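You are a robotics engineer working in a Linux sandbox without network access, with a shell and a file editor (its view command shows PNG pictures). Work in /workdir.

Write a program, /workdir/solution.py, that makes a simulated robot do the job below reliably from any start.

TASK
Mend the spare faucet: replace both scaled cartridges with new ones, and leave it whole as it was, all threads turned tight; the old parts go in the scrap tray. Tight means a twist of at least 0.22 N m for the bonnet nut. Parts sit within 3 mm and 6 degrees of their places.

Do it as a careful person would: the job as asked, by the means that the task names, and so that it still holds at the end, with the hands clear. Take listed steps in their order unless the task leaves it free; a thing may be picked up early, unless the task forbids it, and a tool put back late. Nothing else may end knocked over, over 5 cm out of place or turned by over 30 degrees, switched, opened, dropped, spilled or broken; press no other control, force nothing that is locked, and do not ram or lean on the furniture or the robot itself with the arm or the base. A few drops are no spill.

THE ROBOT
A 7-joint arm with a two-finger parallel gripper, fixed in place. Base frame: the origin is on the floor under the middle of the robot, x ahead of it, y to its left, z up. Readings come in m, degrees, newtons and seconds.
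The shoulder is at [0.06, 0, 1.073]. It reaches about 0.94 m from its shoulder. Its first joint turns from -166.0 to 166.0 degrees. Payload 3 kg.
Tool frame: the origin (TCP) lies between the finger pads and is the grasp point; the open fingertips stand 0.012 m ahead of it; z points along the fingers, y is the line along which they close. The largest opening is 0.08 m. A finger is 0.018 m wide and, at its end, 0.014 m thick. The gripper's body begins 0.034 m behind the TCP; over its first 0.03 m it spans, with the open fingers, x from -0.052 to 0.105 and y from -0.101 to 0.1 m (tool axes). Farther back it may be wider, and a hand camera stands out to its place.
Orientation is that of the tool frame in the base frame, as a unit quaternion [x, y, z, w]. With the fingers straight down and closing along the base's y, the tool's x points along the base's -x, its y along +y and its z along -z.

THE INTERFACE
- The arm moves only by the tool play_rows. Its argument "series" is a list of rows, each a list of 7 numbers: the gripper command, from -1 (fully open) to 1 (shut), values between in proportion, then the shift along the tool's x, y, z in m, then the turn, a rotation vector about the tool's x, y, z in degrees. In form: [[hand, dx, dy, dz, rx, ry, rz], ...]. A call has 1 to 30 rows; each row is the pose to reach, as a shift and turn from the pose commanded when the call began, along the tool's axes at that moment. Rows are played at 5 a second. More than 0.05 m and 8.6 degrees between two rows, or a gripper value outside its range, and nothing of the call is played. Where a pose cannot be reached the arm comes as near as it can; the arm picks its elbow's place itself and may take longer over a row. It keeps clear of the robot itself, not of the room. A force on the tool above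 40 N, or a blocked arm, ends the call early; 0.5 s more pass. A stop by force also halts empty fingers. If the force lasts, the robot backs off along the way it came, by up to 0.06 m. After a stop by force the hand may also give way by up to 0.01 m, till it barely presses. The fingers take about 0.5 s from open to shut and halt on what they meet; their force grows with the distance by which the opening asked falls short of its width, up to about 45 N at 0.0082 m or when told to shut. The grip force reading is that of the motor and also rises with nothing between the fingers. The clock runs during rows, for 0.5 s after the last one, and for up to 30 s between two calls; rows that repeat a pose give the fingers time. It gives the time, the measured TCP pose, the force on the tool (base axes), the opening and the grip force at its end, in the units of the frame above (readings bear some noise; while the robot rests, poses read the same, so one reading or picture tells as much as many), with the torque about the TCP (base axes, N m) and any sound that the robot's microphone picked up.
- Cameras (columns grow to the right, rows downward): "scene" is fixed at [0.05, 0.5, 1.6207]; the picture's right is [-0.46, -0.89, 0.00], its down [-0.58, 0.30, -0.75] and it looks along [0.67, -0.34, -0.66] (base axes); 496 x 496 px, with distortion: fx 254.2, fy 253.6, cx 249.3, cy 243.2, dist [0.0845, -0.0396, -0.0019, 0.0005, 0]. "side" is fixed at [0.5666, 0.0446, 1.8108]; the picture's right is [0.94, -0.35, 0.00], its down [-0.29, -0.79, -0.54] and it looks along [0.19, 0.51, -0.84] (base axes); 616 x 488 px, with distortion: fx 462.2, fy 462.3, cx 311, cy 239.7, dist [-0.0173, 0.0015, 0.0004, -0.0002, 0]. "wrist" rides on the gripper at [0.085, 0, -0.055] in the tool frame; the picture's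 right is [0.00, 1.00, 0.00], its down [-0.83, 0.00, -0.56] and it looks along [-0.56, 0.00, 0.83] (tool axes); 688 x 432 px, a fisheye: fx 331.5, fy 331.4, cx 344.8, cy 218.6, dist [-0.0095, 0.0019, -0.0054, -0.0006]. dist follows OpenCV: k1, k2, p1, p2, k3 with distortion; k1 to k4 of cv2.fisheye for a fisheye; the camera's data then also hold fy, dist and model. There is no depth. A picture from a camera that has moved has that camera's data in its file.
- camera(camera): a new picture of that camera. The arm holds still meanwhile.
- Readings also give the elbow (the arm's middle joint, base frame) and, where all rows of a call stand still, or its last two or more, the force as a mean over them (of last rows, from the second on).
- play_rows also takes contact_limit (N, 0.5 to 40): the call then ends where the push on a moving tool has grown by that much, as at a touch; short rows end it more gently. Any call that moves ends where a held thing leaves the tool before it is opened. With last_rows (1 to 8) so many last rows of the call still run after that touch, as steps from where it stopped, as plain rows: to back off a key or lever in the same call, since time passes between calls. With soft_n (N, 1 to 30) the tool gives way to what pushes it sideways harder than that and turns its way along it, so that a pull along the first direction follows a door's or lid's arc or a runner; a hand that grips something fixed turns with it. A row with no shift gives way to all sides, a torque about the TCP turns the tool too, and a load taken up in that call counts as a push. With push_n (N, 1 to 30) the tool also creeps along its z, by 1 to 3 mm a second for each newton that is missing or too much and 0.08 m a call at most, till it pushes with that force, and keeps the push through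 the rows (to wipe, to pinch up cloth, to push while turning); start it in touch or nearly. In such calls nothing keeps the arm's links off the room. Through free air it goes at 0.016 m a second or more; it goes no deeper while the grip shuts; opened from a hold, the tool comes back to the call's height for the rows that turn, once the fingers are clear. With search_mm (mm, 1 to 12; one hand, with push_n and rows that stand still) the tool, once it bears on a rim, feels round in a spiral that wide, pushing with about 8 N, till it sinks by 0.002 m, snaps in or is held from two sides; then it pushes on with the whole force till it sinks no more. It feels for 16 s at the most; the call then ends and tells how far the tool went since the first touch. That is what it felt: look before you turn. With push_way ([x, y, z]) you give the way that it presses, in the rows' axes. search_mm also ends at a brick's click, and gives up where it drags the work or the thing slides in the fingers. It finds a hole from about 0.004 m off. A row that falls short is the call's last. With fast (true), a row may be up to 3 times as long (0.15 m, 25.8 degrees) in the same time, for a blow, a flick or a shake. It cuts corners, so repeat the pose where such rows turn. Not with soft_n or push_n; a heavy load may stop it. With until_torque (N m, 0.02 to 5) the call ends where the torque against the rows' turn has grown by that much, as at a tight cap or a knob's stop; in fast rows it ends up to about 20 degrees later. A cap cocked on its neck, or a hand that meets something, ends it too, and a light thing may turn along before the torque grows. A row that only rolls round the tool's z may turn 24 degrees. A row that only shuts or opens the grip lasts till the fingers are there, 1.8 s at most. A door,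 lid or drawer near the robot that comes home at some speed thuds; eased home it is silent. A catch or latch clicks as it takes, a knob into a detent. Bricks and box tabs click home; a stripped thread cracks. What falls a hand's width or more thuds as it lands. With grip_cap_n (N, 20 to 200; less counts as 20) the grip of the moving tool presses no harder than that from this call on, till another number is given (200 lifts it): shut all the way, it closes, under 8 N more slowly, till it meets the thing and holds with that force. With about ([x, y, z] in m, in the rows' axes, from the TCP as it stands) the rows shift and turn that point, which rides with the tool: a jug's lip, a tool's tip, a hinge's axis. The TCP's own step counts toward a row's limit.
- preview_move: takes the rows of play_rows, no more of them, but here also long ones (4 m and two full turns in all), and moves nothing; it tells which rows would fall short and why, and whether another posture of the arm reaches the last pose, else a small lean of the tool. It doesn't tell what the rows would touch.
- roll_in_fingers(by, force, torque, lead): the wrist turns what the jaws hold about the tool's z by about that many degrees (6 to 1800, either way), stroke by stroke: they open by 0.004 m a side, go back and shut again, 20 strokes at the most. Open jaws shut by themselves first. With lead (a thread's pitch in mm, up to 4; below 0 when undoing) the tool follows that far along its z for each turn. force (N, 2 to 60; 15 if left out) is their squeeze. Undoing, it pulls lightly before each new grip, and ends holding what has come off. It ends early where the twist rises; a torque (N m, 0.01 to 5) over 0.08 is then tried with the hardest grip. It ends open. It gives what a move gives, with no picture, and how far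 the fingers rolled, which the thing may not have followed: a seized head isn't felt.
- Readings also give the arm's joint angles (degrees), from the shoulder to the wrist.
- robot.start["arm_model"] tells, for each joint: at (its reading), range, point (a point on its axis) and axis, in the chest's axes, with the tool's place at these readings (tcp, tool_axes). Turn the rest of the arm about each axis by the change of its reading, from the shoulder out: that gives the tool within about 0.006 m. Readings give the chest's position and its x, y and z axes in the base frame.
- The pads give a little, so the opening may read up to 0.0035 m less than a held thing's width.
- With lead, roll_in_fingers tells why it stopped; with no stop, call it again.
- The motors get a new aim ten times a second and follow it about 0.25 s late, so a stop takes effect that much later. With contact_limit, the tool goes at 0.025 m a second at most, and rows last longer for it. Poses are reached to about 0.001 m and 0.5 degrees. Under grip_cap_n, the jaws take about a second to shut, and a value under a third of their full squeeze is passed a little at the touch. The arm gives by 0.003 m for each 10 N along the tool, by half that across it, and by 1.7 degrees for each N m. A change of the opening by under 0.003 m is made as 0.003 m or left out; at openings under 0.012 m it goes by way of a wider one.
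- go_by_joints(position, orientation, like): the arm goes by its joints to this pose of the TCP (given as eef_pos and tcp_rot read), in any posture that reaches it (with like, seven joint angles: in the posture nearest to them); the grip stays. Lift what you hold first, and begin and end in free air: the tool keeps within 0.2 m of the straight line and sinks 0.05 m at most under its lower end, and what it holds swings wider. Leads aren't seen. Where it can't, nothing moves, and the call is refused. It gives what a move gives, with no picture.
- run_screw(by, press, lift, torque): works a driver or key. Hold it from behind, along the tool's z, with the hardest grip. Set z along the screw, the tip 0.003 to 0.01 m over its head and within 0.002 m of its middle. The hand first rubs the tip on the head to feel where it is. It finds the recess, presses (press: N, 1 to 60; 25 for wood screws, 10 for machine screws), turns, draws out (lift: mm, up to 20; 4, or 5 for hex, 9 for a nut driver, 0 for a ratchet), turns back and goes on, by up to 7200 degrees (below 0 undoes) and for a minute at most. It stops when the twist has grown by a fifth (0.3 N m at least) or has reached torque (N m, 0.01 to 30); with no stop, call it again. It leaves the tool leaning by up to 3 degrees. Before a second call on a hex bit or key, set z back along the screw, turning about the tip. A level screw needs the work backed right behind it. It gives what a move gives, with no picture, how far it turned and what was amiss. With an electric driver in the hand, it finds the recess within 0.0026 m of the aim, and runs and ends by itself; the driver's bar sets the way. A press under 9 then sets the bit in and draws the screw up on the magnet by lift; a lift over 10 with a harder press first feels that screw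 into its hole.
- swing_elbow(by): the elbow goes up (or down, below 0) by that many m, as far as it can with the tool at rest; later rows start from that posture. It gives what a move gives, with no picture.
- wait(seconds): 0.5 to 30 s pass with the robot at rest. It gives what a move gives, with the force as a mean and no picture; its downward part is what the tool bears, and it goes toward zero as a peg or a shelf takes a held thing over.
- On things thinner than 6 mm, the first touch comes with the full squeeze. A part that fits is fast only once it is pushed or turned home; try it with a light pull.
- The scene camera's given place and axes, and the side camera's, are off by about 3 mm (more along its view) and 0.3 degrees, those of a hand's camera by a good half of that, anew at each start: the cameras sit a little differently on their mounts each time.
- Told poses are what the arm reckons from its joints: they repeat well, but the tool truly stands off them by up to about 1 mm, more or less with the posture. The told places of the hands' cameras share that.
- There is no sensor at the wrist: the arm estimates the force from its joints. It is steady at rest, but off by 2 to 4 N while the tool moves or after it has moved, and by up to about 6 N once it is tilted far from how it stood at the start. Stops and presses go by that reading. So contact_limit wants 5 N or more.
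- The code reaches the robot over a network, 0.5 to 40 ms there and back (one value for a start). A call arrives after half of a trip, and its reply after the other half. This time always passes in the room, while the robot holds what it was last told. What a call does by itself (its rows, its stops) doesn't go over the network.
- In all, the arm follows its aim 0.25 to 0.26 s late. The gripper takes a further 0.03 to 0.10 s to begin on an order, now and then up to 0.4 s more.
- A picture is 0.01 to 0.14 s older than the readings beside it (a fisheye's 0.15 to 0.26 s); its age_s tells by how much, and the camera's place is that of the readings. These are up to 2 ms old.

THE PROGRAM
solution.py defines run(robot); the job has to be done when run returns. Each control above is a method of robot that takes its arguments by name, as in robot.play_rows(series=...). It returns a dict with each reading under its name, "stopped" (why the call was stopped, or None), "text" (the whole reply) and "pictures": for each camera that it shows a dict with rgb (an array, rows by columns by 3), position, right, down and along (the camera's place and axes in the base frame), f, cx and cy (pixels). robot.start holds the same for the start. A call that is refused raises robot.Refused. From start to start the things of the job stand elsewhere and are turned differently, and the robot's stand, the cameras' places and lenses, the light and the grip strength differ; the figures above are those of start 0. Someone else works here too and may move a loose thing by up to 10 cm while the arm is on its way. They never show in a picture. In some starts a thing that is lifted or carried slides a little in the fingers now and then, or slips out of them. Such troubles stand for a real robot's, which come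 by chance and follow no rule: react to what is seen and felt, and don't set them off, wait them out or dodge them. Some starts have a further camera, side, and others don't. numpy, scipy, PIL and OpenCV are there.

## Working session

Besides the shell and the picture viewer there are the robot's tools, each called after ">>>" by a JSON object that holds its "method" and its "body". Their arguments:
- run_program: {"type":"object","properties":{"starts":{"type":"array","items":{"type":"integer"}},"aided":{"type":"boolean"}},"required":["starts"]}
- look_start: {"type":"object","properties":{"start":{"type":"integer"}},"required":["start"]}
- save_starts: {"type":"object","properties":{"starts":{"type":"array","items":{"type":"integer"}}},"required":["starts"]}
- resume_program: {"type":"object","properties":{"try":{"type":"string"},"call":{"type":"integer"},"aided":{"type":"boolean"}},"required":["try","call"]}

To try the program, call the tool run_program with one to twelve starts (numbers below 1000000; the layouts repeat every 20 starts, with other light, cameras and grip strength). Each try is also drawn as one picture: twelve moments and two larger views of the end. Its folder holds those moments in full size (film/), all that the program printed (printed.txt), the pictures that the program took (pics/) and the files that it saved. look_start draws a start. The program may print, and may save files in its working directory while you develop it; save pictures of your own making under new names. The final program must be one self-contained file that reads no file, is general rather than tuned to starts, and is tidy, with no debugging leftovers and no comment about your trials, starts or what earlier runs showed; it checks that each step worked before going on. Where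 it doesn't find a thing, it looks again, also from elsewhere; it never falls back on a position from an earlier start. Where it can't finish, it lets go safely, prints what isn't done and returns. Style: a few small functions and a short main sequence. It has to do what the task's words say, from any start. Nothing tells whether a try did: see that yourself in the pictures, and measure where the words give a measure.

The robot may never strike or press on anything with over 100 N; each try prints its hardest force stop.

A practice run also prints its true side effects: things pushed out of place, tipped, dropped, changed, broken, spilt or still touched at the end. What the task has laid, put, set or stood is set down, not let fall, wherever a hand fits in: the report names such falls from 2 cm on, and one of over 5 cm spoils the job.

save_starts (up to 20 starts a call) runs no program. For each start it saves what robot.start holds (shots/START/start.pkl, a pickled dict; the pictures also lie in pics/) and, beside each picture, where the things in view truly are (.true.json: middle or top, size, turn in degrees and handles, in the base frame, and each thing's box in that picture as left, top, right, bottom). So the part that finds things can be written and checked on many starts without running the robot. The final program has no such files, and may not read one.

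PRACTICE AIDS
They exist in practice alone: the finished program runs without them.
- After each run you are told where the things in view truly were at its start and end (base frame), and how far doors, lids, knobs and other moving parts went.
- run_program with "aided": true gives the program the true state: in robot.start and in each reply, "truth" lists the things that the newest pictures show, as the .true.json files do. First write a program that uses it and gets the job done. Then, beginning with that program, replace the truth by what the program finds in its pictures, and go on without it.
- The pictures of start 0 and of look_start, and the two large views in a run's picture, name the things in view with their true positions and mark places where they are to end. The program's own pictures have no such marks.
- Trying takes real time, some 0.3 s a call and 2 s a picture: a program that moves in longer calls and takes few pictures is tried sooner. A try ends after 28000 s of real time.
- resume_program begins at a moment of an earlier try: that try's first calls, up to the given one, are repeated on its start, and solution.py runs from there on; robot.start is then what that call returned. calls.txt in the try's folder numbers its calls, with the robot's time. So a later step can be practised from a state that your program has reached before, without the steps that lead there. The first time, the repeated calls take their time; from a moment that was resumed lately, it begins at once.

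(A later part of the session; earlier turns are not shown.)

```bash
cd /workdir; ls; wc -l src/*; cat mk.sh md.sh; cat src/a_head.py
```

```text
__pycache__
col.py
drops.py
e1.py
e10.py
e11.py
e12.py
e13.py
e14.py
e15.py
e16.py
e17.py
e18.py
e19.py
e2.py
e20.py
e3.py
e4.py
e5.py
e6.py
e7.py
e8.py
e9.py
ed.py
geo.py
kb.py
kit.py
lg.py
lib0.py
md.sh
mk.sh
mock.py
moved.py
mx.sh
off.py
pics
prof.py
prof2.py
runs
shots
slides.py
solution.py
src
src_026
src_034
src_036
src_037
src_038
src_039
start0
states.py
t1.py
t10.py
t11.py
t12.py
t13.py
t14.py
t15.py
t16.py
t17.py
t18.py
t19.py
t2.py
t20.py
t21.py
t22.py
t23.py
t24.py
t25.py
t26.py
t27.py
t28.py
t29.py
t3.py
t30.py
t31.py
t32.py
t33.py
t34.py
t35.py
t36.py
t37.py
t38.py
t39.py
t4.py
t40.py
t41.py
t42.py
t43.py
t44.py
t45.py
t46.py
t47.py
t48.py
t49.py
t5.py
t6.py
t7.py
t8.py
t9.py
tile.py
truth.py
v
zoom.py
  130 src/a_head.py
  223 src/b_vision.py
  143 src/c_arm.py
   40 src/d_stereo.py
   42 src/dbg.py
  117 src/e_chart.py
  438 src/f_bench.py
   85 src/g_survey.py
  347 src/h_fitter.py
   37 src/i_main.py
   33 src/x_drop.py
    9 src/x_exp.py
   14 src/x_survey.py
 1658 total
#!/bin/bash
cd /workdir; cat src/[a-i]_*.py src/dbg.py > solution.py; python3 -m py_compile solution.py && wc -l solution.py
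cd /workdir; cat src/[a-i]_*.py src/dbg.py src/x_drop.py | sed 's/for attempt in range(6)/for attempt in range(4)/; s/^\( *\)print(f"Trouble with.*/\1pass/' > solution.py; python3 -c "import ast;ast.parse(open('solution.py').read())"; wc -l solution.py
"""Replace both cartridges of the spare faucet, one side after the other."""
from dataclasses import dataclass, replace
from functools import cached_property, partial

import cv2
import numpy as np
from scipy.optimize import least_squares
from scipy.spatial import cKDTree
from scipy.spatial.transform import Rotation

UP = np.array([0.0, 0.0, 1.0])
MM = 0.001

# Colours as (log red/green, log blue/green) with the spread allowed on each.
RED, BLUE = (1.25, -0.28, 0.55, 0.3), (-0.45, 0.42, 0.35, 0.28)
BRASS, GREEN = (0.36, -1.0, 0.2, 0.5), (-0.1, -0.28, 0.14, 0.2)
ORANGE, PALE_ORANGE = (0.73, -0.85, 0.33, 0.6), (0.65, -0.65, 0.33, 0.6)


class Trouble(Exception):
    """A step did not work out."""


def unit(v):
    return v / (np.linalg.norm(v, axis=-1, keepdims=True) + 1e-12)


def square_to(v, axis):
    """The direction nearest to v that is square to an axis."""
    return unit(v - (v * axis).sum(-1, keepdims=True) * axis)


def pointing(heading, tilt):
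    """The direction that leans from straight up toward a heading."""
    heading, tilt = np.broadcast_arrays(np.radians(heading), np.radians(tilt))
    return np.stack([np.sin(tilt) * np.cos(heading), np.sin(tilt) * np.sin(heading), np.cos(tilt)], -1)


def in_batches(function, rows, size=2000):
    return np.concatenate([function(some) for some in np.array_split(rows, len(rows) // size + 1)])


def grid(*axes):
    return np.stack(np.meshgrid(*axes, indexing="ij"), -1).reshape(-1, len(axes))


def span(half, step):
    n = int(np.ceil(half / step - 1e-6))
    return np.arange(-n, n + 1) * step


# ---------------------------------------------------------------- the parts

@dataclass(frozen=True)
class Shape:
    """A turned part. Lengths are in mm, heights from its lower end.

    Its pose is the place that it rests on (x, y, z), the heading of its top, and its tilt.
    """
    name: str
    drums: tuple        # (radius, low, high) of each cylinder
    holes: tuple        # (radius, height, facing up or down)
    tint: tuple
    core: tuple         # (radius, height) of rings that lie in the tinted stuff
    grip: float         # where the fingers take it
    width: float        # how wide it is there
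    seat: float         # its height above the counter when it is fitted

    @property
    def length(self):
        return max(high for _, _, high in self.drums) * MM

    @property
    def radius(self):
        return max(r for r, _, _ in self.drums) * MM

    @property
    def slender(self):
        return self.length > 4 * self.radius

    @property
    def kernel(self):
        """A standing shape that lies inside this one, whichever way that rests."""
        half = min(self.radius, self.length / 2) / MM
        return replace(self, drums=((half, 0, 2 * half),), core=((0.7 * half, half), (0.3 * half, half)))

    def rise(self, tilt):
        """How high its middle is above what it rests on."""
        return np.abs(np.cos(np.radians(tilt))) * self.length / 2 + np.abs(np.sin(np.radians(tilt))) * self.radius

    def drift(self, tilt, tip):
        """How far it shifts as it tips into a tilt."""
        return -self.rise(tilt) * np.tan(np.radians(tip))

    def placed(self, poses):
        """Its lower end and its axis at each pose."""
        axes = pointing(poses[..., 3], poses[..., 4])
        return poses[..., :3] + self.rise(poses[..., 4:]) * UP - axes * self.length / 2, axes

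    @cached_property
    def edges(self):
        """Radius, height, angle, facing and kind (0 rim, 1 hole, 2 flank) of edge points."""
        def ring(r, z, face, kind):
            return [(r * MM, z * MM, a, face, kind) for a in np.linspace(-np.pi, np.pi, int(8 + 1.3 * r), False)]
        points = [p for r, z, face in self.holes for p in ring(r, z, face, 1)]
        for r, low, high in self.drums:
            points += ring(r, low, -1, 0) + ring(r, high, 1, 0)
            points += [(r * MM, z * MM, side, 0, 2) for z in np.arange(low + 2, high, 4.0) for side in (-1, 1)]
        return np.array(points, np.float32).T


STEM = ((6, 36, 43.75), (4, 44, 68.5))
OLD = Shape("scaled cartridge", ((9, 4, 36), *STEM), (), GREEN, ((4, 10), (4, 24), (1, 56)), 57, 8, 46)
NEW = replace(OLD, name="new cartridge", tint=BRASS, drums=(*OLD.drums, (9, 20.6, 21.4), (7, 0, 0.2)))
IN_HOLDER = replace(NEW, drums=((13.25, 2, 18), (9, 23, 36), *STEM), holes=((10.5, 18, 1),), core=((4, 30), (1, 56)))
BOSS = Shape("valve body", ((13.55, 13, 24.25),), ((10.5, 24, 1),), BRASS, ((12, 24),), 0, 0, 46)
NUT = Shape("bonnet nut", ((17.8, 0, 27),), ((6.6, 27, 1), (14, 0, -1)), BRASS, ((13, 26), (13, 12)), 26, 35, 58)
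SLEEVE = Shape("sleeve", ((23.75, 0, 44),), ((6.2, 44, 1), (21, 0, -1)), None, ((15, 12), (15, 40)), 36, 47.5, 46)
KNOB = Shape("knob", ((21.9, 10, 28), (19.3, 30.5, 31.8)), (), None, ((11, 32),), 24, 43.5, 91)
TRIM = Shape("knob and sleeve", ((23.75, 1.5, 46.5), (22, 54.75, 74.5), (19.5, 76.2, 76.8)), ((21, 0, -1),),
             None, ((11, 77),), 47.5, 47, 46)
KNOBS, TRIMS = ([replace(shape, name=f"{side} {shape.name}", tint=tint) for side, tint in (("cold", BLUE), ("hot", RED))]
                for shape in (KNOB, TRIM))
KNOB_SPACING = 0.150
KNOB_HEIGHT = 0.034
HOLDER_FLOOR, TRAY_FLOOR = 0.006, 0.004
BOARD_TOP, DECK_TOP = 0.030, 0.046
PITCH = 0.002 / 360     # of the nut's thread, for each degree
THREAD = 1080           # degrees from its start to its end
FULL_TWIST = 0.4        # N m; tight is 0.22, and the reading is rough
```

```bash
cd /workdir; cat src/h_fitter.py src/i_main.py
```

```text
# ----------------------------------------------------------------- handling

class Fitter:
    """Takes parts, carries them and puts them down or on."""

    def __init__(self, arm, bench):
        self.arm, self.bench, self.hold = arm, bench, None

    @property
    def carrying(self):
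        return self.hold is not None and self.hold.part not in self.bench.parts and self.arm.width > 0.004

    def travel(self, pose):
        load, step = (self.hold.points(), 0.015) if self.hold else (np.zeros((0, 3)), 0.03)
        self.arm.move(*self.bench.route(self.arm.pose, within_reach(pose), self.arm.width, load), step=step)

    def hover_height(self, foot):
        return max(part.bar[3] for part in self.bench.stack(foot)) + HOVER

    def locate(self, part, view):
        """Correct the pose of a part and of those stacked with it; tells whether it was about right."""
        stack = self.bench.stack(part.foot)
        seen = stack[0] if part.shape.slender else part     # a cartridge can lean in its valve
        pose, match = fit(self.bench.look_of(seen), [view], seen.pose, 0.03 if part.shape in TRIMS else 0.015)
        shift = pose - seen.pose
        say('see', seen.shape.name, pose, 'moved', shift[:2] * 1000, 'match', match, terr(part.shape, pose[:3]))
        if match < 0.18:
            raise Trouble(f"the {part.shape.name} is not where it was")
        for other in stack:
            other.foot, other.heading = other.foot + shift[:3], other.heading + shift[3]
        return np.linalg.norm(shift[:2]) < 0.005 and abs(shift[3]) < 6

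    def grasp(self, part, yaw=None):
        """Look at a part from close by, and shut the fingers on it."""
        arm, shape = self.arm, part.shape
        SPY.tag = 'grasp ' + shape.name  # DBG
        for _ in range(3):
            pose, room = self.bench.grip_for(part) if yaw is None else (np.r_[part.foot + shape.grip * MM * UP, yaw, 0], TIGHT)
            say('grip', shape.name, pose, room, 'part', part.pose)
            if not room:
                raise Trouble(f"the hand has no room at the {shape.name}")
            arm.grip(part.opening(pose[3]))
            self.travel(np.r_[pose[:2], self.hover_height(part.foot), pose[3:]])
            before = part.pose
            if self.locate(part, arm.look()):
                break
        pose = pose + part.pose - before
        arm.settle(np.r_[pose[:2], arm.at[2] - 0.008, pose[3:]])
        arm.go(np.r_[pose[:2], arm.at[2] - 0.004, pose[3:]], pose, contact_limit=8)
        if np.abs(arm.at - pose[:3]).max() > 0.0035:
            raise Trouble(f"the fingers did not get down to the {shape.name}")
        arm.grip(0)
        if not min(shape.width * MM, shape.length) - 0.004 < arm.width < part.opening(pose[3]) - 0.007:
            raise Trouble(f"the fingers missed the {shape.name}")
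        self.hold, part.yaw = Hold(part, arm.pose, arm.width), pose[3]

    def check_hold(self):
        """See that the part is still in the fingers, and how; gives the picture."""
        if not self.carrying:
            raise Trouble("the part slipped out of the fingers")
        if abs(self.arm.width - self.hold.width) > 0.0025:
            self.hold.width = self.arm.width
            raise Trouble("the part has shifted in the fingers")
        view = self.arm.look()
        say('nominal', self.hold.middle * 1000, self.hold.lean, terr(self.hold.shape, self.arm.at + self.arm.axes @ self.hold.middle - self.hold.shape.length / 2 * UP))
        self.hold.correct(view, self.arm.pose)
        return view

    def unscrew(self, nut):
        """Undo the nut stroke by stroke, until it follows a light pull."""
        arm = self.arm
        yaw, angle = self.bench.stroke_for(nut.foot)
        say('stroke', yaw, angle)
        self.grasp(nut, yaw)
        SPY.tag = 'unscrew'  # DBG
        for turned in range(angle, 1800, angle):
            arm.roll(-angle, -angle * PITCH, step=7 if turned == angle else 22)
            if turned > THREAD - 80:
                height = arm.at[2]
                arm.roll(0, -0.004)
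                if arm.at[2] > height + 0.003:
                    return
                arm.roll(0, 0.004)
            arm.regrip(angle)
        raise Trouble("the nut does not come off")

    def work_loose(self, cartridge):
        """Twist a cartridge to and fro while drawing it up, so that its seals let go before the faucet lifts."""
        arm = self.arm
        yaw, angle = self.bench.stroke_for(cartridge.foot)
        self.grasp(cartridge, yaw)
        SPY.tag = 'loosen'  # DBG
        self.hold.doubtful = cartridge.shape is NEW     # it only comes out again if it went in askew
        clear, half = arm.at[2] + 0.019, min(angle / 2, 22)
        for _ in range(8):
            turns = np.array([half, 2 * half, half, 0] * 4)
            arm.move(np.r_[arm.at, yaw, 0])
            arm.play([[0, 0, 0, -0.0006 * i, 0, 0, -turn] for i, turn in enumerate(turns, 1)], contact_limit=10)
            if arm.at[2] > clear:
                return
        raise Trouble(f"the {cartridge.shape.name} is stuck")

    def take(self, part):
        """Get a part off its place and draw it straight up, clear of what it sat on."""
        arm, fitted = self.arm, self.bench.fitted(part)
        if fitted and part.shape is NUT:
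            self.unscrew(part)
        elif fitted and part.shape.slender:
            self.work_loose(part)
        else:
            self.grasp(part)
        SPY.tag = 'lift ' + part.shape.name  # DBG
        start = arm.pose
        if all(arm.go(arm.pose + pull * RISE, contact_limit=35) or arm.reply["wrist_force"][2] < -10 for pull in (0.012, 0.005)):
            arm.go(arm.pose - 0.017 * RISE, contact_limit=30)
            raise Trouble(f"the {part.shape.name} is stuck")
        self.bench.parts.remove(part)
        self.draw_up(part.foot)
        self.check_hold()

    def draw_up(self, place):
        """Raise the held part straight up, clear of a place and of what stands on it."""
        pose = self.arm.pose
        top = max([place[2] + 0.018, *[other.bar[3] for other in self.bench.stack(place)]])
        height = self.hold.over(np.r_[pose[:2], top + 0.014, pose[3:]])[2]
        self.arm.move(np.r_[pose[:2], max(height, pose[2]), pose[3:]], step=0.015)

    def lower(self, spot, force, beyond=0.008):
        """Go down until the held part bears, or a little beyond a spot; gives how far it is above the spot."""
        arm, pose = self.arm, self.hold.over(spot)
        lowest = np.r_[pose[:2], max(pose[2] - beyond, self.bench.floor + lowest_grip(pose[4]) - 0.006), pose[3:]]
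        arm.settle(np.r_[pose[:2], arm.at[2] - 0.012, pose[3:]])
        for _ in range(3):
            before = arm.at[2]
            arm.go(np.r_[pose[:2], before - 0.004, pose[3:]], lowest, contact_limit=force)
            if arm.at[2] < pose[2] + 0.003 or arm.at[2] > before - 0.001 or arm.reply["wrist_force"][2] > force / 2:
                break
        say('gap', (arm.at - pose[:3]) * 1000)
        return arm.at[2] - pose[2]

    def release(self, foot, tilt=0):
        """Let the held part go, and draw the hand up off it."""
        arm, part = self.arm, self.hold.part
        arm.grip(self.hold.opening)
        part.turned += arm.yaw - part.yaw
        part.foot, part.heading, part.tilt = foot, arm.yaw + self.hold.swivel + 180 * (tilt < 0), abs(tilt)
        self.hold, part.yaw, part.missed, part.astray = None, arm.yaw, (), False
        self.bench.parts.append(part)
        arm.move(np.r_[arm.at[:2], self.hover_height(foot), arm.yaw, arm.lean], step=0.015)

    def set_down(self, free, near):
        """Set the held part on a free place; tries elsewhere if something is in the way."""
        hold, gaps = self.hold, []
        SPY.tag = 'set ' + hold.shape.name  # DBG
        for _ in range(4):
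            spot = self.bench.spot_for(hold, free, near, self.arm.yaw)
            self.travel(hold.over(spot) + (HOVER + 0.005) * RISE)
            self.check_hold()
            tilt, spot[4], tip = hold.setting()
            gap = self.lower(spot, 5, 0.04)
            if gap < 0.006 or any(abs(gap - other) < 0.002 for other in gaps):    # the same in two places: it has slid
                return self.release(spot[:3] + hold.shape.drift(tilt, tip) * pointing(spot[3], 90), tilt)
            gaps.append(gap)
            self.arm.move(hold.over(spot) + 0.06 * RISE)
            free = free & (np.linalg.norm(PLACES - spot[:2], axis=2) > 0.025)
        raise Trouble(f"the {hold.shape.name} does not get down to the counter")

    def park(self, valve):
        self.set_down(self.bench.free(), np.r_[valve.foot[:2], self.bench.floor])

    def right(self, valve, suits):
        """Set the held part down and take it again, until it is upright at a lean of the hand that suits."""
        part = self.hold.part
        for _ in range(5):
            if not self.hold.doubtful and suits(self.hold.lean):
                return
            self.park(valve)
            self.take(part)
        raise Trouble(f"the {part.shape.name} does not come upright")

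    def scrap(self, valve):
        """Stand the held part in the tray, after a look that the tray is still there."""
        bench = self.bench
        self.right(valve, lambda lean: abs(lean) < 17)
        SPY.tag = 'tray'  # DBG
        inside = (depth_inside(bench.tray) > 0.006) & (relief([part.bar for part in bench.parts]) == 0)
        middle = np.r_[PLACES[bench.tray].mean(0), bench.floor + TRAY_FLOOR]
        spot = bench.spot_for(self.hold, inside, middle, self.arm.yaw)
        self.travel(self.hold.over(spot) + 0.085 * RISE)
        if not bench.shows_tray(self.check_hold(), spot):
            raise Trouble("the scrap tray is not where it was")
        self.set_down(inside, middle)

    def seat_on(self, valve):
        return np.r_[valve.foot[:2], self.bench.floor + self.hold.shape.seat * MM]

    def offer(self, valve, yaw, force, play):
        """Bring the held part over a valve and lower it on, until it is within some play of its seat."""
        arm, hold = self.arm, self.hold
        SPY.tag = 'offer ' + hold.shape.name  # DBG
        for nudge in (0, 0, 0.002, -0.002):
            for _ in range(3):
                self.travel(hold.over(np.r_[valve.foot[:2], self.hover_height(valve.foot), yaw, hold.lean]))
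                if self.locate(self.bench.stack(valve.foot)[-1], self.check_hold()):
                    break
            if hold.doubtful:
                raise Trouble(f"the {hold.shape.name} has slid in the fingers")
            spot = np.r_[self.seat_on(valve) + nudge * hand_axes(yaw)[:, 0], yaw, hold.lean]
            gap = self.lower(spot, force)
            if play < gap < 0.014 and abs(hold.lean) < 2:
                arm.feel_in()
                say('felt', (arm.pose - hold.over(spot))[:3] * 1000)
                gap = arm.at[2] - hold.over(spot)[2] - 0.002    # it may hang a little lower than it seems to
            if gap < play:
                return
            arm.move(np.r_[arm.at[:2], hold.over(spot)[2] + 0.05, arm.yaw, arm.lean])
        raise Trouble(f"the {hold.shape.name} does not go on")

    def push_on(self, valve):
        """Set the held part on a valve, turned as it was at the start, and press it home with the fingertips."""
        def grip(lean):
            return self.bench.grip_for(Part(shape, self.seat_on(valve), yaw=part.yaw - part.turned), [lean])
        arm, part, shape = self.arm, self.hold.part, self.hold.shape
        self.right(valve, lambda lean: abs(lean) < 2 or abs(lean) < 32 and grip(lean)[1] >= FAIR)
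        pose, _ = grip(self.hold.lean)
        self.offer(valve, pose[3], 8, 0.0205 if shape is NEW else 0.004)
        SPY.tag = 'push'  # DBG
        if shape is NEW:
            arm.press(arm.at[2] - self.hold.over(np.r_[self.seat_on(valve), pose[3:]])[2], 22)
        self.release(self.seat_on(valve))
        if shape is SLEEVE:
            return
        if abs(arm.lean) > 2:
            self.travel(np.r_[part.foot[:2], self.hover_height(part.foot), self.bench.grip_for(part, [0])[0][3:]])
        top = part.foot + (shape.length + (-0.0005 if shape is NEW else 0.0022)) * UP
        for force in (25, 29):
            proud = feel_top(arm, top, force) - top[2]
            say('top', shape.name, proud)
            if -0.003 < proud < 0.0015:
                return
        part.foot = part.foot + max(proud, 0) * UP
        raise Trouble(f"the {shape.name} is not home")

    def wind_up(self, idle, last_yaw):
        """Turn on in small steps, past a corner of the nut if the fingers slip; tells whether it bore the full twist."""
        arm, twists = self.arm, [0]
        while len(twists) < 18 and arm.yaw > last_yaw:
            arm.roll(2)
            twists.append(arm.reply["moment"][2] - idle)
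            if np.mean(twists[-2:]) > FULL_TWIST or twists[-1] > 1.4 * FULL_TWIST:
                say('wind', idle, np.array(twists[1:]), 'tight')
                arm.roll(-1)
                return True
        say('wind', idle, np.array(twists[1:]))
        return False

    def screw_on(self, valve):
        """Set the held nut on its thread, run it down and tighten it."""
        arm = self.arm
        self.right(valve, lambda lean: abs(lean) < 2)
        yaw, angle = self.bench.stroke_for(valve.foot)
        self.offer(valve, yaw + angle, 6, 0.0075)
        SPY.tag = 'screw'  # DBG
        turned, tight, idle = 0, False, []
        while not tight and turned < 1800:
            if turned:
                height = self.seat_on(valve)[2] + NUT.grip * MM + max(THREAD - turned, 0) * PITCH
                arm.regrip(arm.yaw - yaw - angle, np.clip(arm.at[2] - height - 0.001, 0, 0.003))
            idle.append(arm.reply["moment"][2])
            start, near = arm.yaw, turned + angle > THREAD - 100
            turn = start - yaw - 8 * near
            stopped = arm.roll(turn, turn * PITCH, step=5 if near else 22, until_torque=0.25 if near else 0.45)
            tight = stopped and self.wind_up(np.median(idle), yaw)
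            turned += max(start - arm.yaw, 1)
        say('turned', turned, arm.reply['moment'])
        self.release(self.seat_on(valve))
        if not tight or turned < THREAD - 360:
            raise Trouble("the nut did not run down its thread")

    # ------------------------------------------------------- after a trouble

    def let_go(self, valve):
        """Get the hand free: park what it carries, or open it and draw it up."""
        arm = self.arm
        if self.carrying:
            self.draw_up(valve.foot if np.linalg.norm((arm.at - valve.foot)[:2]) < 0.03 else np.r_[arm.at[:2], self.bench.floor])
            return self.park(valve)
        self.hold = None
        arm.grip(max(arm.opening, arm.width + GAPE))
        arm.move(arm.pose + 0.04 * RISE, step=0.015)

    def find(self, part, views, earlier, valve):
        """Put a missing part on the chart where the pictures show it; tells whether they do."""
        bench = self.bench
        pose, match = bench.whereabouts(part, views, earlier, valve)
        if match < (0.35 if part.shape in TRIMS else 0.2):
            return False
        levels = np.r_[bench.floor + np.array([HOLDER_FLOOR, TRAY_FLOOR * bench.tray[cells(pose)], part.shape.seat * MM]), pose[2]]
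        plays = [0.002 * (part.shape is NEW and not pose[4]), 0.006, 0.002, 1]
        part.foot = np.r_[pose[:2], levels[(np.abs(levels - pose[2]) < plays).argmax()]]
        part.heading, part.tilt, part.astray = *pose[3:], True
        bench.parts.append(part)
        return True

    def recover(self, part, valve):
        """Get the hand free, look the bench over again and find the part, or its pieces."""
        arm, bench = self.arm, self.bench
        SPY.tag = 'recover'  # DBG
        toward = np.clip(arm.at - bench.stations[-1, :3], -0.1, 0.1) * [1, 1, 0]
        part.missed += (arm.yaw,) * (part in bench.parts)
        self.let_go(valve)
        missing = part.pieces or [part]
        views = look_from(arm, bench.stations, self.travel)
        earlier = [View(picture, arm.mount) for picture in bench.pictures]
        bench.parts = [other for other in bench.parts if other not in missing]
        if not part.pieces and part.shape in TRIMS and not self.find(part, views, earlier, valve):
            missing = part.pieces = Part(SLEEVE, part.foot), Part(KNOBS[TRIMS.index(part.shape)], part.foot)
        missing = [lost for lost in missing if lost not in bench.parts and not self.find(lost, views, earlier, valve)]
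        if missing:
            some = np.flatnonzero(bench.room(bench.stations + upright(toward), 0.08, bench.parts) >= GOOD)
            more = look_from(arm, bench.stations[some] + upright(toward), self.travel)
            missing = [lost for lost in missing if not self.find(lost, more, [earlier[i] for i in some], valve)]
        if missing:
            raise Trouble(f"the {missing[0].shape.name} is nowhere to be seen")
        bench.chart(views, surface_points(views[:HIGH]))

    def shift(self, part, put, valve):
        """Take a part and put it down or on; after a trouble, find it and try again."""
        for attempt in range(6):
            try:
                if attempt:
                    self.recover(part, valve)
                if part.pieces or part.shape is OLD and self.bench.tray[cells(part.foot)]:
                    break
                for other in self.bench.in_the_way(part) if part.astray else ():
                    self.shift(other, self.park, valve)
                self.take(part)
                return put(valve)
            except Trouble as trouble:
                say('TROUBLE', SPY.tag, trouble)
                print(f"Trouble with the {part.shape.name}: {trouble}.")
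        else:
            raise Trouble(f"the {part.shape.name} could not be dealt with")
        for piece in part.pieces:
            self.shift(piece, put, valve)


# ------------------------------------------------------------------ the job

def mend(fitter, valve):
    """Replace the cartridge of one valve, and put that side together again."""
    _, old, nut, trim = fitter.bench.stack(valve.foot)
    fitter.shift(trim, fitter.park, valve)
    fitter.shift(nut, fitter.park, valve)
    fitter.shift(old, fitter.scrap, valve)
    *in_the_way, new = fitter.bench.spares_to_take(valve)
    for spare in in_the_way:
        fitter.shift(spare, fitter.park, valve)
    fitter.shift(new, fitter.push_on, valve)
    fitter.shift(nut, fitter.screw_on, valve)
    fitter.shift(trim, fitter.push_on, valve)


def stand_clear(arm):
    """Set down whatever the fingers still hold, and draw the hand up."""
    if arm.opening == 0 and arm.width > 0.004:
        arm.go(arm.pose - 0.2 * RISE, contact_limit=6)
        arm.grip(arm.width + GAPE)
    arm.go(arm.pose + 0.06 * RISE, contact_limit=10)


def run(robot):
    arm, undone = Arm(robot), ["cold", "hot"]
    try:
        fitter = Fitter(arm, get_bearings(arm))
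        for valve in fitter.bench.valves[::-1]:
            mend(fitter, valve)
            undone.pop()
        print("Both cartridges are replaced.")
    except (Trouble, robot.Refused) as trouble:
        print(f"Not mended: the {' and the '.join(undone)} side, because {trouble}.")
    stand_clear(arm)
```

```bash
cd /workdir; cat src/f_bench.py
```

```text
# ------------------------------------------------------ room for the hand

NO_ROOM, SCANT, TIGHT, FAIR, GOOD, AMPLE = range(6)
MARGINS = (0.002, 0.002, 0.006, 0.011, 0.018)
ROOM_WORTH = np.array([-99, -4, 0, 1.8, 2.6, 2.8])
HOVER = 0.028
LEANS = range(-30, 70, 5)
GAPE = 0.013            # how much wider than a part the fingers open
CAMERA = np.array([0.085, 0.0, -0.055])


def box(x, y, z):
    """Points on the faces of a box, given in mm."""
    points = grid(*[np.linspace(low, high, int(np.ceil((high - low) / step)) + 1)
                    for (low, high), step in zip((x, y, z), (9, 9, 20))])
    return MM * points[((points == points.min(0)) | (points == points.max(0))).any(1)]


def ball(radius, count):
    """Points on the lower half of a ball."""
    down, turn = np.arange(0.5, count) / count, 2.4 * np.arange(count)
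    out = np.sqrt(1 - down ** 2)
    return radius * np.c_[out * np.cos(turn), out * np.sin(turn), -down]


HAND = np.vstack([box((-22, 22), (-102, 102), (-54, -34)), box((-32, 32), (-102, 102), (-90, -62)),
                  box((-54, -20), (-25, 25), (-100, -40)), box((68, 108), (-18, 18), (-88, -46)),
                  box((32, 68), (-12, 12), (-88, -64)), *[ball(0.055, 60) * [1, 1, -1] - z * UP for z in (0.14, 0.18, 0.22, 0.27)]])
# Balls that fill the forearm: how far back from the wrist, how far out to its left, and their radius.
FOREARM_BALLS = ((0, 0, 0.065), (0.06, 0, 0.065), (0.12, 0, 0.065), (0.18, 0, 0.065),
                 (0, 0.075, 0.065), (0.07, 0.08, 0.05), (0.13, 0.06, 0.055))


FINGER = np.vstack([box((-10, 10), (0, 14), (-8, 12)), box((-10, 10), (0, 26), (-34, -16))])


def lowest_grip(lean):
    """The height at which leaning fingers just keep off the counter."""
    return 0.0035 + FINGERTIP * np.cos(np.radians(lean)) + 0.01 * np.abs(np.sin(np.radians(lean)))


def hand_points(poses, opening, load=np.zeros((0, 3))):
    """Points on the fingers, their load, the hand, the wrist and the forearm, for many poses."""
    finger = FINGER + [0, opening / 2, 0]
    axes = hand_axes(poses[:, 3], poses[:, 4])
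    hand = poses[:, None, :3] + np.vstack([HAND, load, finger, finger * [1, -1, 1]]) @ np.swapaxes(axes, 1, 2)
    joint, back = wrist(poses)
    left = unit(np.cross(axes[..., 2], back))
    arm = [(joint + far * back + out * left)[:, None] + ball(radius, 50) for far, out, radius in FOREARM_BALLS]
    return np.concatenate([hand, *arm], 1)


@dataclass(eq=False)
class Part:
    """A part at rest: standing (tilt 0), lying (90) or upside down (180)."""
    shape: Shape
    foot: np.ndarray        # the place that it rests on
    heading: float = 0.0
    tilt: float = 0.0
    yaw: float = None       # of the hand that last held it there
    turned: float = 0.0     # since the start
    missed: tuple = ()      # yaws of the hand at which taking it went wrong
    pieces: tuple = ()      # into which it has come apart
    astray: bool = False    # it is not where the hand left it

    @property
    def pose(self):
        return np.r_[self.foot, self.heading, self.tilt]

    @property
    def middle(self):
        return self.foot + self.shape.rise(self.tilt) * UP

    @property
    def bar(self):
        half = pointing(self.heading, self.tilt) * self.shape.length / 2
        return self.middle - half, self.middle + half, self.shape.radius, 2 * self.middle[2] - self.foot[2]

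    @property
    def usual_yaw(self):
        return bearing(self.foot) if self.yaw is None else self.yaw

    def askew(self, yaw):
        """The angle between a lying part and the pads of a hand at this yaw."""
        return (self.tilt == 90) * ((self.heading - yaw + 90) % 180 - 90)

    def opening(self, yaw):
        """How wide a hand at this yaw opens for it."""
        turn = np.radians(abs(self.askew(yaw)))
        lying = np.sin(turn) * self.shape.length + np.cos(turn) * 2 * self.shape.radius
        return min(GAPE + (lying if self.tilt == 90 else self.shape.width * MM), 0.08)

    def grips(self, leans):
        """The poses in which the hand could take it, in sets that share their opening, and how far off centre they are."""
        shape = self.shape
        if self.tilt != 90:
            poses = grid(*(self.foot + shape.grip * MM * UP)[:, None], self.usual_yaw + span(300, 5), leans)
            yield poses, np.zeros(len(poses))
            return
        for turn in (0, 20, 90) if shape.slender else (0, 20, 45, 70, 90):
            yaws = self.heading + np.unique(span(540, 180)[:, None] + [turn, -turn])
            alongs, aheads = ([23, -14, -26], [0]) if shape.slender and turn < 90 else ([0], span(5, 5))
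            along, ahead, aside, up, yaw, lean = grid(alongs, aheads, span(4, 4), [0, 7], yaws, leans[::2]).T[..., None]
            shifts = along * pointing(self.heading, 90) + ahead * pointing(yaw[:, 0], 90) + aside * pointing(yaw[:, 0] + 90, 90)
            shifts = MM * shifts + np.maximum(shape.radius + up * MM, lowest_grip(lean)) * UP
            yield np.c_[self.foot + shifts, yaw, lean], (np.abs(ahead) / 5 + np.abs(aside) + up)[:, 0] * MM


class Hold:
    """How a part sits in the fingers: its middle in the tool's axes, and the hand's lean at which it is upright."""

    def __init__(self, part, hand, width=0.0):
        self.part, self.shape, self.opening, self.width = part, part.shape, part.opening(hand[3]), width
        self.slid, self.doubtful = 0.0, False
        self.middle = (part.middle - hand[:3]) @ hand_axes(*hand[3:]) * [1, 0, 1]
        self.swivel = part.askew(hand[3]) * (abs(part.askew(hand[3])) > 30)     # less than that, the pads square it
        ahead = part.tilt == 90 and np.cos(np.radians(part.heading - hand[3] - self.swivel)) > 0
        self.lean = hand[4] + (-90 if ahead else part.tilt)

    def points(self):
        """Points on the part's two ends, in the tool's axes."""
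        end, half = ball(self.shape.radius, 30) * [1, 1, 0], self.shape.length / 2 * UP
        swivel = Rotation.from_euler("z", self.swivel, degrees=True)
        return self.middle + swivel.apply(np.vstack([end - half, end + half]) @ hand_axes(0, self.lean))

    def over(self, spots):
        """The hand's poses that have the part resting on spots, each a place with the hand's yaw and lean."""
        reach = self.shape.rise(spots[..., 4:] - self.lean) * UP - hand_axes(spots[..., 3], spots[..., 4]) @ self.middle
        return spots + upright(reach)

    def setting(self):
        """The most upright tilt in which the part can be left, the hand's lean for it, and how far it then tips."""
        shape, tilts = self.shape, np.array([0, 90, -90, 180])
        exact = (self.lean + tilts + 180) % 360 - 180
        grip = shape.length / 2 - (hand_axes(0, self.lean) @ self.middle)[2]
        leans = np.clip(exact, -31, [66 if grip > 0.04 else 45, 45, 45, 45])
        topples = np.abs(tilts % 180 - np.degrees(np.arctan2(2 * shape.radius, shape.length)))
        risk = (np.abs(leans - exact) - np.clip(topples - 15, 6, 36)).clip(0) + 90 * (tilts % 180 == 0) * bool(self.swivel)
        risk += (lowest_grip(leans) - self.over(np.c_[np.zeros((4, 4)), leans])[:, 2]).clip(0) / MM
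        best = np.argmin(np.abs(tilts) + 1000 * risk)
        return tilts[best], leans[best], (leans - exact)[best]

    def correct(self, view, hand):
        """Take note if the picture shows that the part has slid down or swung in the fingers."""
        def middles(slips):
            return hand_axes(hand[3], hand[4] - slips[:, 2]) @ self.middle + slips[:, :2] @ hand_axes(hand[3]).T[1:]

        def score(slips):
            tilts = hand[4] - self.lean - slips[:, 2:]
            feet = hand[:3] + middles(slips) - self.shape.rise(tilts) * UP
            return edge_match(self.shape, [view], np.c_[feet, np.full(len(feet), hand[3]), tilts])
        if self.swivel or abs(unit(self.middle - CAMERA) @ hand_axes(0, self.lean)[2]) > 0.83:
            return      # it shows end-on, behind the pads
        slips = grid([0.0], np.arange(-0.003, 0.016, 0.001), span(21, 3))
        slip, match = climb(score, slips[(score(slips) - np.abs(slips) @ [0, 8, 0.008]).argmax()], [0.0005, 0.0005, 1], 2)
        say('hang', self.shape.name, slip * [1000, 1000, 1], match)
        slip *= np.array([0, slip[1] > 0.0022, abs(slip[2]) > 5]) * (match > 0.3)
        if slip.any(): say('SLID')  # DBG
        self.middle = middles(slip[None])[0] @ hand_axes(*hand[3:])
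        self.lean, self.slid = self.lean + slip[2], self.slid + slip[1]
        self.doubtful |= slip[2] != 0 or self.slid > 0.0045


class Bench:
    """What stands on the counter, and where."""

    def __init__(self, feet, stations, views):
        """Chart the counter from the knobs' feet and the pictures taken at some stations."""
        self.floor, self.stations = feet[0, 2] - KNOB.seat * MM, stations
        self.pictures = [view.picture for view in views]
        self.parts = [Part(shape, np.r_[foot[:2], self.floor + shape.seat * MM])
                      for foot, trim in zip(feet, TRIMS) for shape in (BOSS, OLD, NUT, trim)]
        self.valves = [part for part in self.parts if part.shape is BOSS]
        away = depth_inside(relief(self.bars(self.parts)) == 0)
        self.around = (away < 0.3) & (np.linalg.norm(PLACES - SHOULDER[:2], axis=2) < 0.96)
        self.bare = bare_chart(views, self.floor, (away > 0.005) & (away < 0.05))
        found = self.standing_spares(views)
        for _ in self.valves:
            pose, match = self.best_of(found)
            say('spare', pose, match)
            if match < 0.15:
                raise Trouble("a new cartridge is not to be seen")
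            self.parts.append(Part(NEW, pose[:3]))
        points = surface_points(views[:HIGH])
        tall = points[(points[:, 2] > self.floor + 0.09) & (np.abs(away[cells(points)] - 0.18) < 0.15)]
        self.panel = Panel(tall, views[:HIGH], self.valves[0].foot, self.floor)
        self.clutter = np.inf
        self.chart(views, points)

    def chart(self, views, points):
        """Chart the tray, and the heights of all that is no part of the job."""
        self.tray = tray_chart(views[:HIGH], self.floor)
        away = depth_inside(relief(self.bars(self.parts)) == 0)
        clutter = self.floor + clutter_chart(points[self.panel.distance(points) > 0.02], self.floor) * (away > 0.012)
        self.clutter = np.where(away < 0.035, np.minimum(self.clutter, clutter), clutter)    # stereo smears a part's edges

    def places(self, shape, area, rise):
        """Upright poses, 5 mm apart, on the cells of an area where the faucet and the parts leave room for a shape."""
        taken = (relief([part.bar for part in self.parts]) > 0) | (relief(self.bars([])) > self.floor + rise + 0.004)
        room = depth_inside(~taken) > shape.kernel.radius - 0.004
        places = PLACES[::2, ::2][(area & room)[::2, ::2]]
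        return upright(np.c_[places, np.full(len(places), self.floor + rise)])

    def best_of(self, found):
        """The best of some finds, leaving out those where another part already is."""
        def vacant(pose):
            return all(np.linalg.norm((part.foot - pose[:3])[:2]) > 0.014 or self.fitted(part) for part in self.parts)
        return max([item for item in found if vacant(item[0])], key=lambda item: item[1], default=(None, 0))

    def standing_spares(self, views):
        """Where new cartridges may stand, on the counter or in their holder, as (pose, match)."""
        options = (NEW, self.places(NEW, self.around, 0)), (IN_HOLDER, self.places(NEW, self.around, HOLDER_FLOOR))
        return [found for look, poses in options
                for found in search(partial(edge_match, look, views), poses, tint_match(look, views, poses))]

    def strays(self, shape, views, earlier):
        """Where a shape shows, at rest in any way, that the earlier pictures do not have there; as (pose, match)."""
        def score(poses, soft=False):
            return edge_match(shape, views, poses, soft) - edge_match(shape, earlier, poses, soft).clip(0)
        places = [self.places(shape, self.around & ~self.bare, rise) for rise in (0.012, BOARD_TOP, DECK_TOP)]
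        places = np.vstack([self.places(shape, self.around, 0), *places])
        places = likeliest(places, novelty(shape.kernel, views, earlier, places), 0.5, 8000 if shape in (NUT, OLD, NEW) else 1500)
        if shape in (NUT, OLD, NEW):
            places = likeliest(places, tint_match(shape.kernel, views, places), 0.4, 1500)
        rests = [(0, 0)] + [(0, 180), *[(heading, 90) for heading in range(0, 360, 15)]] * (shape not in TRIMS)
        poses = np.vstack([places + [0, 0, 0, *rest] for rest in rests])
        return search(score, poses, novelty(shape, views, earlier, poses), 0.003)

    def whereabouts(self, part, views, earlier, valve):
        """The pose and match of a missing part: where it was, on the valve, or anywhere else."""
        shape = part.shape
        seats = np.r_[valve.foot[:2], self.floor + shape.seat * MM, 0, 0] + np.outer(np.arange(0, 0.025, 0.002), RISE)
        found = search(partial(edge_match, shape, views), seats, np.ones(len(seats)), 0.001)
        found += [fit(self.look_of(part), views, part.pose, 0.004)] * (len(self.stack(part.foot)) == 0)
        found += self.strays(shape, views, earlier)
        found += self.standing_spares(views) if shape is NEW else []
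        if shape in TRIMS:
            found = [(pose, match) for pose, match in found if tint_match(shape, views, pose[None]) > 0.5]
        say('found', shape.name, *[np.r_[pose, match] for pose, match in sorted(found, key=lambda item: -item[1])[:4]])
        return self.best_of(found)

    def shows_tray(self, view, spot):
        """Whether a picture shows the tray's floor around a spot."""
        around = self.tray & (np.linalg.norm(PLACES - spot[:2], axis=2) < 0.025)
        say('tray', has_tint(level_view(view, spot[2])[around][:, 1:], PALE_ORANGE).mean())
        return has_tint(level_view(view, spot[2])[around][:, 1:], PALE_ORANGE).mean() > 0.5

    def look_of(self, part):
        raised = abs(part.foot[2] - self.floor - HOLDER_FLOOR) < 0.001
        return IN_HOLDER if part.shape is NEW and raised and not part.tilt else part.shape

    def stack(self, place):
        """The parts at one place, from the bottom up."""
        return [part for part in self.parts if np.linalg.norm((part.foot - place)[:2]) < 0.006]

    def fitted(self, part):
        return not part.tilt and any(other in self.valves for other in self.stack(part.foot))

    def spares(self):
        """The new cartridges that are not fitted yet."""
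        return [part for part in self.parts if part.shape is NEW and not self.fitted(part)]

    def bars(self, parts):
        """The faucet's board, deck and spout, and the given parts."""
        def slab(length, width, top):
            rows = middle + np.outer(np.linspace(0.008 - width, width - 0.008, 8), back)
            return [(row - (length - 0.008) * along, row + (length - 0.008) * along, 0.008, self.floor + top) for row in rows]
        cold, hot = (valve.foot for valve in self.valves)
        along, middle = unit(hot - cold), (hot + cold) / 2
        back = np.cross(along, UP)
        return [*slab(0.125, 0.055, BOARD_TOP), *slab(0.102, 0.028, DECK_TOP), (middle, middle, 0.02, self.floor + 0.075),
                (middle, middle - 0.105 * back, 0.013, self.floor + 0.118), *[part.bar for part in parts]]

    def heights(self, parts):
        return np.maximum(self.clutter, relief(self.bars(parts)))

    def apart_from(self, place):
        return [part for part in self.parts if part not in self.stack(place)]

    def room(self, poses, opening, parts):
        """The hand's room at each pose among the given parts; scant if it is there only without the chart's blur."""
        heights, trimmed = self.heights(parts), np.maximum(cv2.erode(self.clutter, disc(0.007)), relief(self.bars(parts)))
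        charts = [trimmed, *[cv2.dilate(heights, disc(margin)) + 0.003 for margin in MARGINS[1:]]]
        room = np.zeros(len(poses), int)
        tried = np.flatnonzero(reachable(poses))
        for some in np.array_split(tried, len(tried) // 200 + 1):
            points = hand_points(poses[some], opening)
            i, j = cells(points)
            aside = self.panel.distance(points).min(1)
            room[some] = sum((points[..., 2] > chart[i, j]).all(1) & (aside > margin + 0.003)
                             for chart, margin in zip(charts, MARGINS))
        return room

    def porch(self, poses, opening):
        """The poses, shifted out from under the instruction board."""
        return np.c_[poses[:, :3] + self.panel.sidestep(hand_points(poses, opening)), poses[:, 3:]]

    def access(self, poses, opening, parts):
        """The least room at each pose and on the way out from it."""
        room = self.room(poses, opening, parts)
        some = np.flatnonzero(room)
        raised = poses[some] + 0.04 * RISE
        room[some] = np.min([room[some], *[self.room(p, opening, parts) for p in (raised, self.porch(raised, opening))]], 0)
        return room

    def hidden(self, part, poses):
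        """Whether something keeps the wrist camera from seeing a part, from just above each pose."""
        eyes = np.c_[poses[:, :2], np.full(len(poses), part.bar[3] + HOVER)] + hand_axes(poses[:, 3], poses[:, 4]) @ CAMERA
        sight = np.linspace(eyes, part.middle, 15)
        return (sight[..., 2] < self.heights(self.apart_from(part.foot))[cells(sight)]).any(0)

    def grip_for(self, part, leans=LEANS, among=None):
        """The pose in which the hand takes a part best, and the room that it has."""
        sets, offsets = zip(*part.grips(leans[1:] if part.tilt else leans))
        room = np.concatenate([self.access(some, part.opening(some[0, 3]), among or self.apart_from(part.foot)) for some in sets])
        roomy = room >= min(room.max(), SCANT)
        poses, offsets, room = np.vstack(sets)[roomy], np.concatenate(offsets)[roomy], room[roomy]
        change, lean = np.abs(poses[:, 3:] - [part.usual_yaw, 0]).T
        merit = ROOM_WORTH[room] - change / 200 - 2 * self.hidden(part, poses)
        merit -= 2 * sum(np.abs(poses[:, 3] - yaw) < 30 for yaw in part.missed)
        if part.tilt and room.any():
            tilt, later, tip = np.abs([Hold(part, pose).setting() for pose in poses]).T
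            merit -= tilt / 25 + tip / 30 + (lean + later) / 100 + np.abs(part.askew(poses[:, 3])) / 60 + 120 * offsets
        else:
            merit -= lean / 40 + (3 if part.shape is NUT else 0.6) * (lean > 0) + 0.5 * (change > 0) * (part.yaw is not None)
        return poses[merit.argmax()], room[merit.argmax()]

    def in_the_way(self, part):
        """The loose part, if any, that should be set aside to give the hand room at another."""
        others, room = self.apart_from(part.foot), self.grip_for(part)[1]
        loose = [other for other in others if not (room >= TIGHT or self.fitted(other) or other.astray or other.shape is OLD)]
        gains = [min(self.grip_for(part, among=[*{*others} - {other}])[1], self.grip_for(other)[1]) for other in loose]
        return [loose[np.argmax(gains)]] if max(gains, default=0) > room else []

    def spares_to_take(self, valve):
        """The spare to fit at a bare valve, preceded by the other if that has to be set aside first."""
        spares = sorted(self.spares(), key=lambda part: np.linalg.norm(part.foot - valve.foot))
        if len(spares) == 1:
            return spares
        fixed = [part for part in self.parts if part not in spares]
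        later = [*self.valves, Part(TRIM, valve.foot)]
        plans = []
        for first, second in (spares, spares[::-1]):
            now = min(self.grip_for(first)[1], GOOD)
            plans += [(min(now, self.grip_for(second, among=later)[1]), [first]),
                      (min(now, self.grip_for(second, among=fixed)[1]) - 0.9, [first, second])]
        return max(plans, key=lambda plan: plan[0])[1]

    def stroke_for(self, valve):
        """The lowest yaw and the angle of the widest stroke in which the hand keeps clear at a valve's nut."""
        at = np.r_[valve[:2], self.floor + (NUT.seat + NUT.grip) * MM]
        yaws = bearing(at) + np.arange(-90, 186, 3)
        room = self.room(grid(*at[:, None], yaws, [0]), NUT.width * MM + GAPE, self.apart_from(valve))
        for angle in range(84, 20, -3):
            least = np.lib.stride_tricks.sliding_window_view(room, angle // 3 + 1).min(1)
            if least.max() >= (FAIR if angle > 40 else TIGHT):
                return yaws[least.argmax()], angle
        raise Trouble("the hand has no room to turn the nut")

    def free(self):
        """The bare counter."""
        things = cv2.erode(self.clutter, disc(0.005)) > self.floor + 0.012
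        return self.bare & ~things & ~self.tray & (relief(self.bars(self.parts)) == 0)

    def needed(self, places, shape):
        """Whether a part at each place would be in the way of the arm when it takes a spare or a stray part."""
        needed = np.zeros(len(places), bool)
        for spare in {*self.spares(), *[part for part in self.parts if part.astray]}:
            pose, _ = self.grip_for(spare, among=[part for part in self.apart_from(spare.foot) if part.shape in (BOSS, *TRIMS)])
            points = hand_points(pose[None], spare.opening(pose[3]))[0]
            low = points[points[:, 2] < self.floor + max(shape.length + 0.02, 0.07)]
            needed |= cKDTree(low[:, :2]).query(places)[0] < shape.radius + 0.02
        return needed

    def room_to_set(self, hold, spots):
        """The room for setting a part down and for taking it up in a better hold, for spots by place and yaw."""
        def room(poses):
            return self.access(poses.reshape(-1, 5), hold.opening, self.parts).reshape(poses.shape[:2])
        tilt, lean, _ = hold.setting()
        if not tilt and abs(lean) < 5:
            return room(hold.over(spots))
        rise = max(hold.shape.radius, lowest_grip(40)) if tilt % 180 else hold.shape.grip * MM
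        again = spots * [1, 1, 1, 1, 0] + [0, 0, rise, hold.swivel + 180 * (tilt < 0), 0]
        ways = [(-180, -25), (0, 40), (180, -25), (-360, 40)] if tilt % 180 else [(0, -25 if tilt else 0)]
        again = np.max([room(again + [0, 0, 0, *way]) for way in ways], 0)
        return np.minimum(room(hold.over(spots)), again if tilt % 180 else again.max(1, keepdims=True))

    def spot_for(self, hold, free, near, yaw):
        """A free place for a held part near another, with the yaw and lean of the hand that sets it there."""
        shape, (tilt, lean, tip) = hold.shape, hold.setting()
        size = np.hypot(shape.radius, shape.length / 2 * (tilt % 180 > 0)) + abs(shape.drift(tilt, tip))
        spare = (depth_inside(free) - size)[::3, ::3]
        places, spare = PLACES[::3, ::3][spare > 0.003], spare[spare > 0.003]
        worth = 110 * np.minimum(spare, 0.02) - 14 * np.linalg.norm(places - near[:2], axis=1) - 2 * self.needed(places, shape)
        turns = span(270, 15)
        for picks in np.split(np.argsort(-worth), range(300, len(worth), 300))[:len(worth) and 5]:
            spots = grid(np.zeros(len(picks)), [0], [near[2]], yaw + turns, [lean]).reshape(len(picks), -1, 5)
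            spots[..., :2] = places[picks, None]
            room = self.room_to_set(hold, spots)
            if room.max() >= TIGHT:
                # Glass is charted lower than it is, so the fingers stay away from low things too.
                aside = hand_axes(spots[..., 3])[..., 1] * (hold.opening / 2 + 0.01)
                fingers = spots[..., :3] + np.array([aside, -aside])
                apart = depth_inside(self.clutter < self.floor + 0.005)[cells(fingers)].min(0).clip(0, 0.04)
                merit = worth[picks, None] + 0.7 * ROOM_WORTH[room] - np.abs(turns) / 150 + 40 * apart
                say('spot', shape.name, spots.reshape(-1, 5)[merit.argmax()], 'room', room.ravel()[merit.argmax()], 'tilt', tilt)
                return spots.reshape(-1, 5)[merit.argmax()]
        raise Trouble(f"there is no free place for the {shape.name}")

    def route(self, start, end, opening, load):
        """A short and low path between two poses on which the hand and its load keep clear."""
        heights = cv2.dilate(self.heights(self.parts), disc(0.008))

        def hazard(path):
            steps = np.vstack([np.linspace(a, b, 2 + int(np.linalg.norm((b - a) / [0.01, 0.01, 0.01, 5, 5])))
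                               for a, b in zip([start, *path], path)])
            points = hand_points(steps, opening, load)
            over, aside = (points[..., 2] - heights[cells(points)]).min(1), self.panel.distance(points).min(1)
            return (0.014 - over).clip(0).sum() + 3 * (0.012 - aside).clip(0).sum() + 0.03 * (~supple(steps)).sum()

        out, back = self.porch(np.array([start, end]), opening)
        inward = np.r_[0.1 * square_to(SHOULDER - (start + end)[:3] / 2, UP), 0, 0]
        turns = [[], [np.r_[out[:3], end[3:]]], [np.r_[back[:3], start[3:]]]]
        turns += [[np.r_[(p + inward)[:3], start[3:]], np.r_[(p + inward)[:3], end[3:]]] for p in (out, back)]
        paths = [(0, [end])]
        for rise in np.arange(0, 0.25, 0.015):
            height = min(start[2], end[2]) + rise
            for vias in turns:
                level = [np.r_[p[:2], max(height, low), p[3:]] for p, low in [(out, start[2]), *[(p, 0) for p in vias], (back, end[2])]]
                paths.append((0.02 + rise + 0.02 * len(vias), [out, *map(within_reach, level), back, end]))
        best = np.inf, None
        for effort, path in sorted(paths, key=lambda item: item[0]):
            if effort < best[0]:
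                best = min(best, (effort + 4 * hazard(path), path), key=lambda item: item[0])
        if hazard(best[1]) > 0.01: say('hazard', hazard(best[1]))  # DBG
        return best[1]
```

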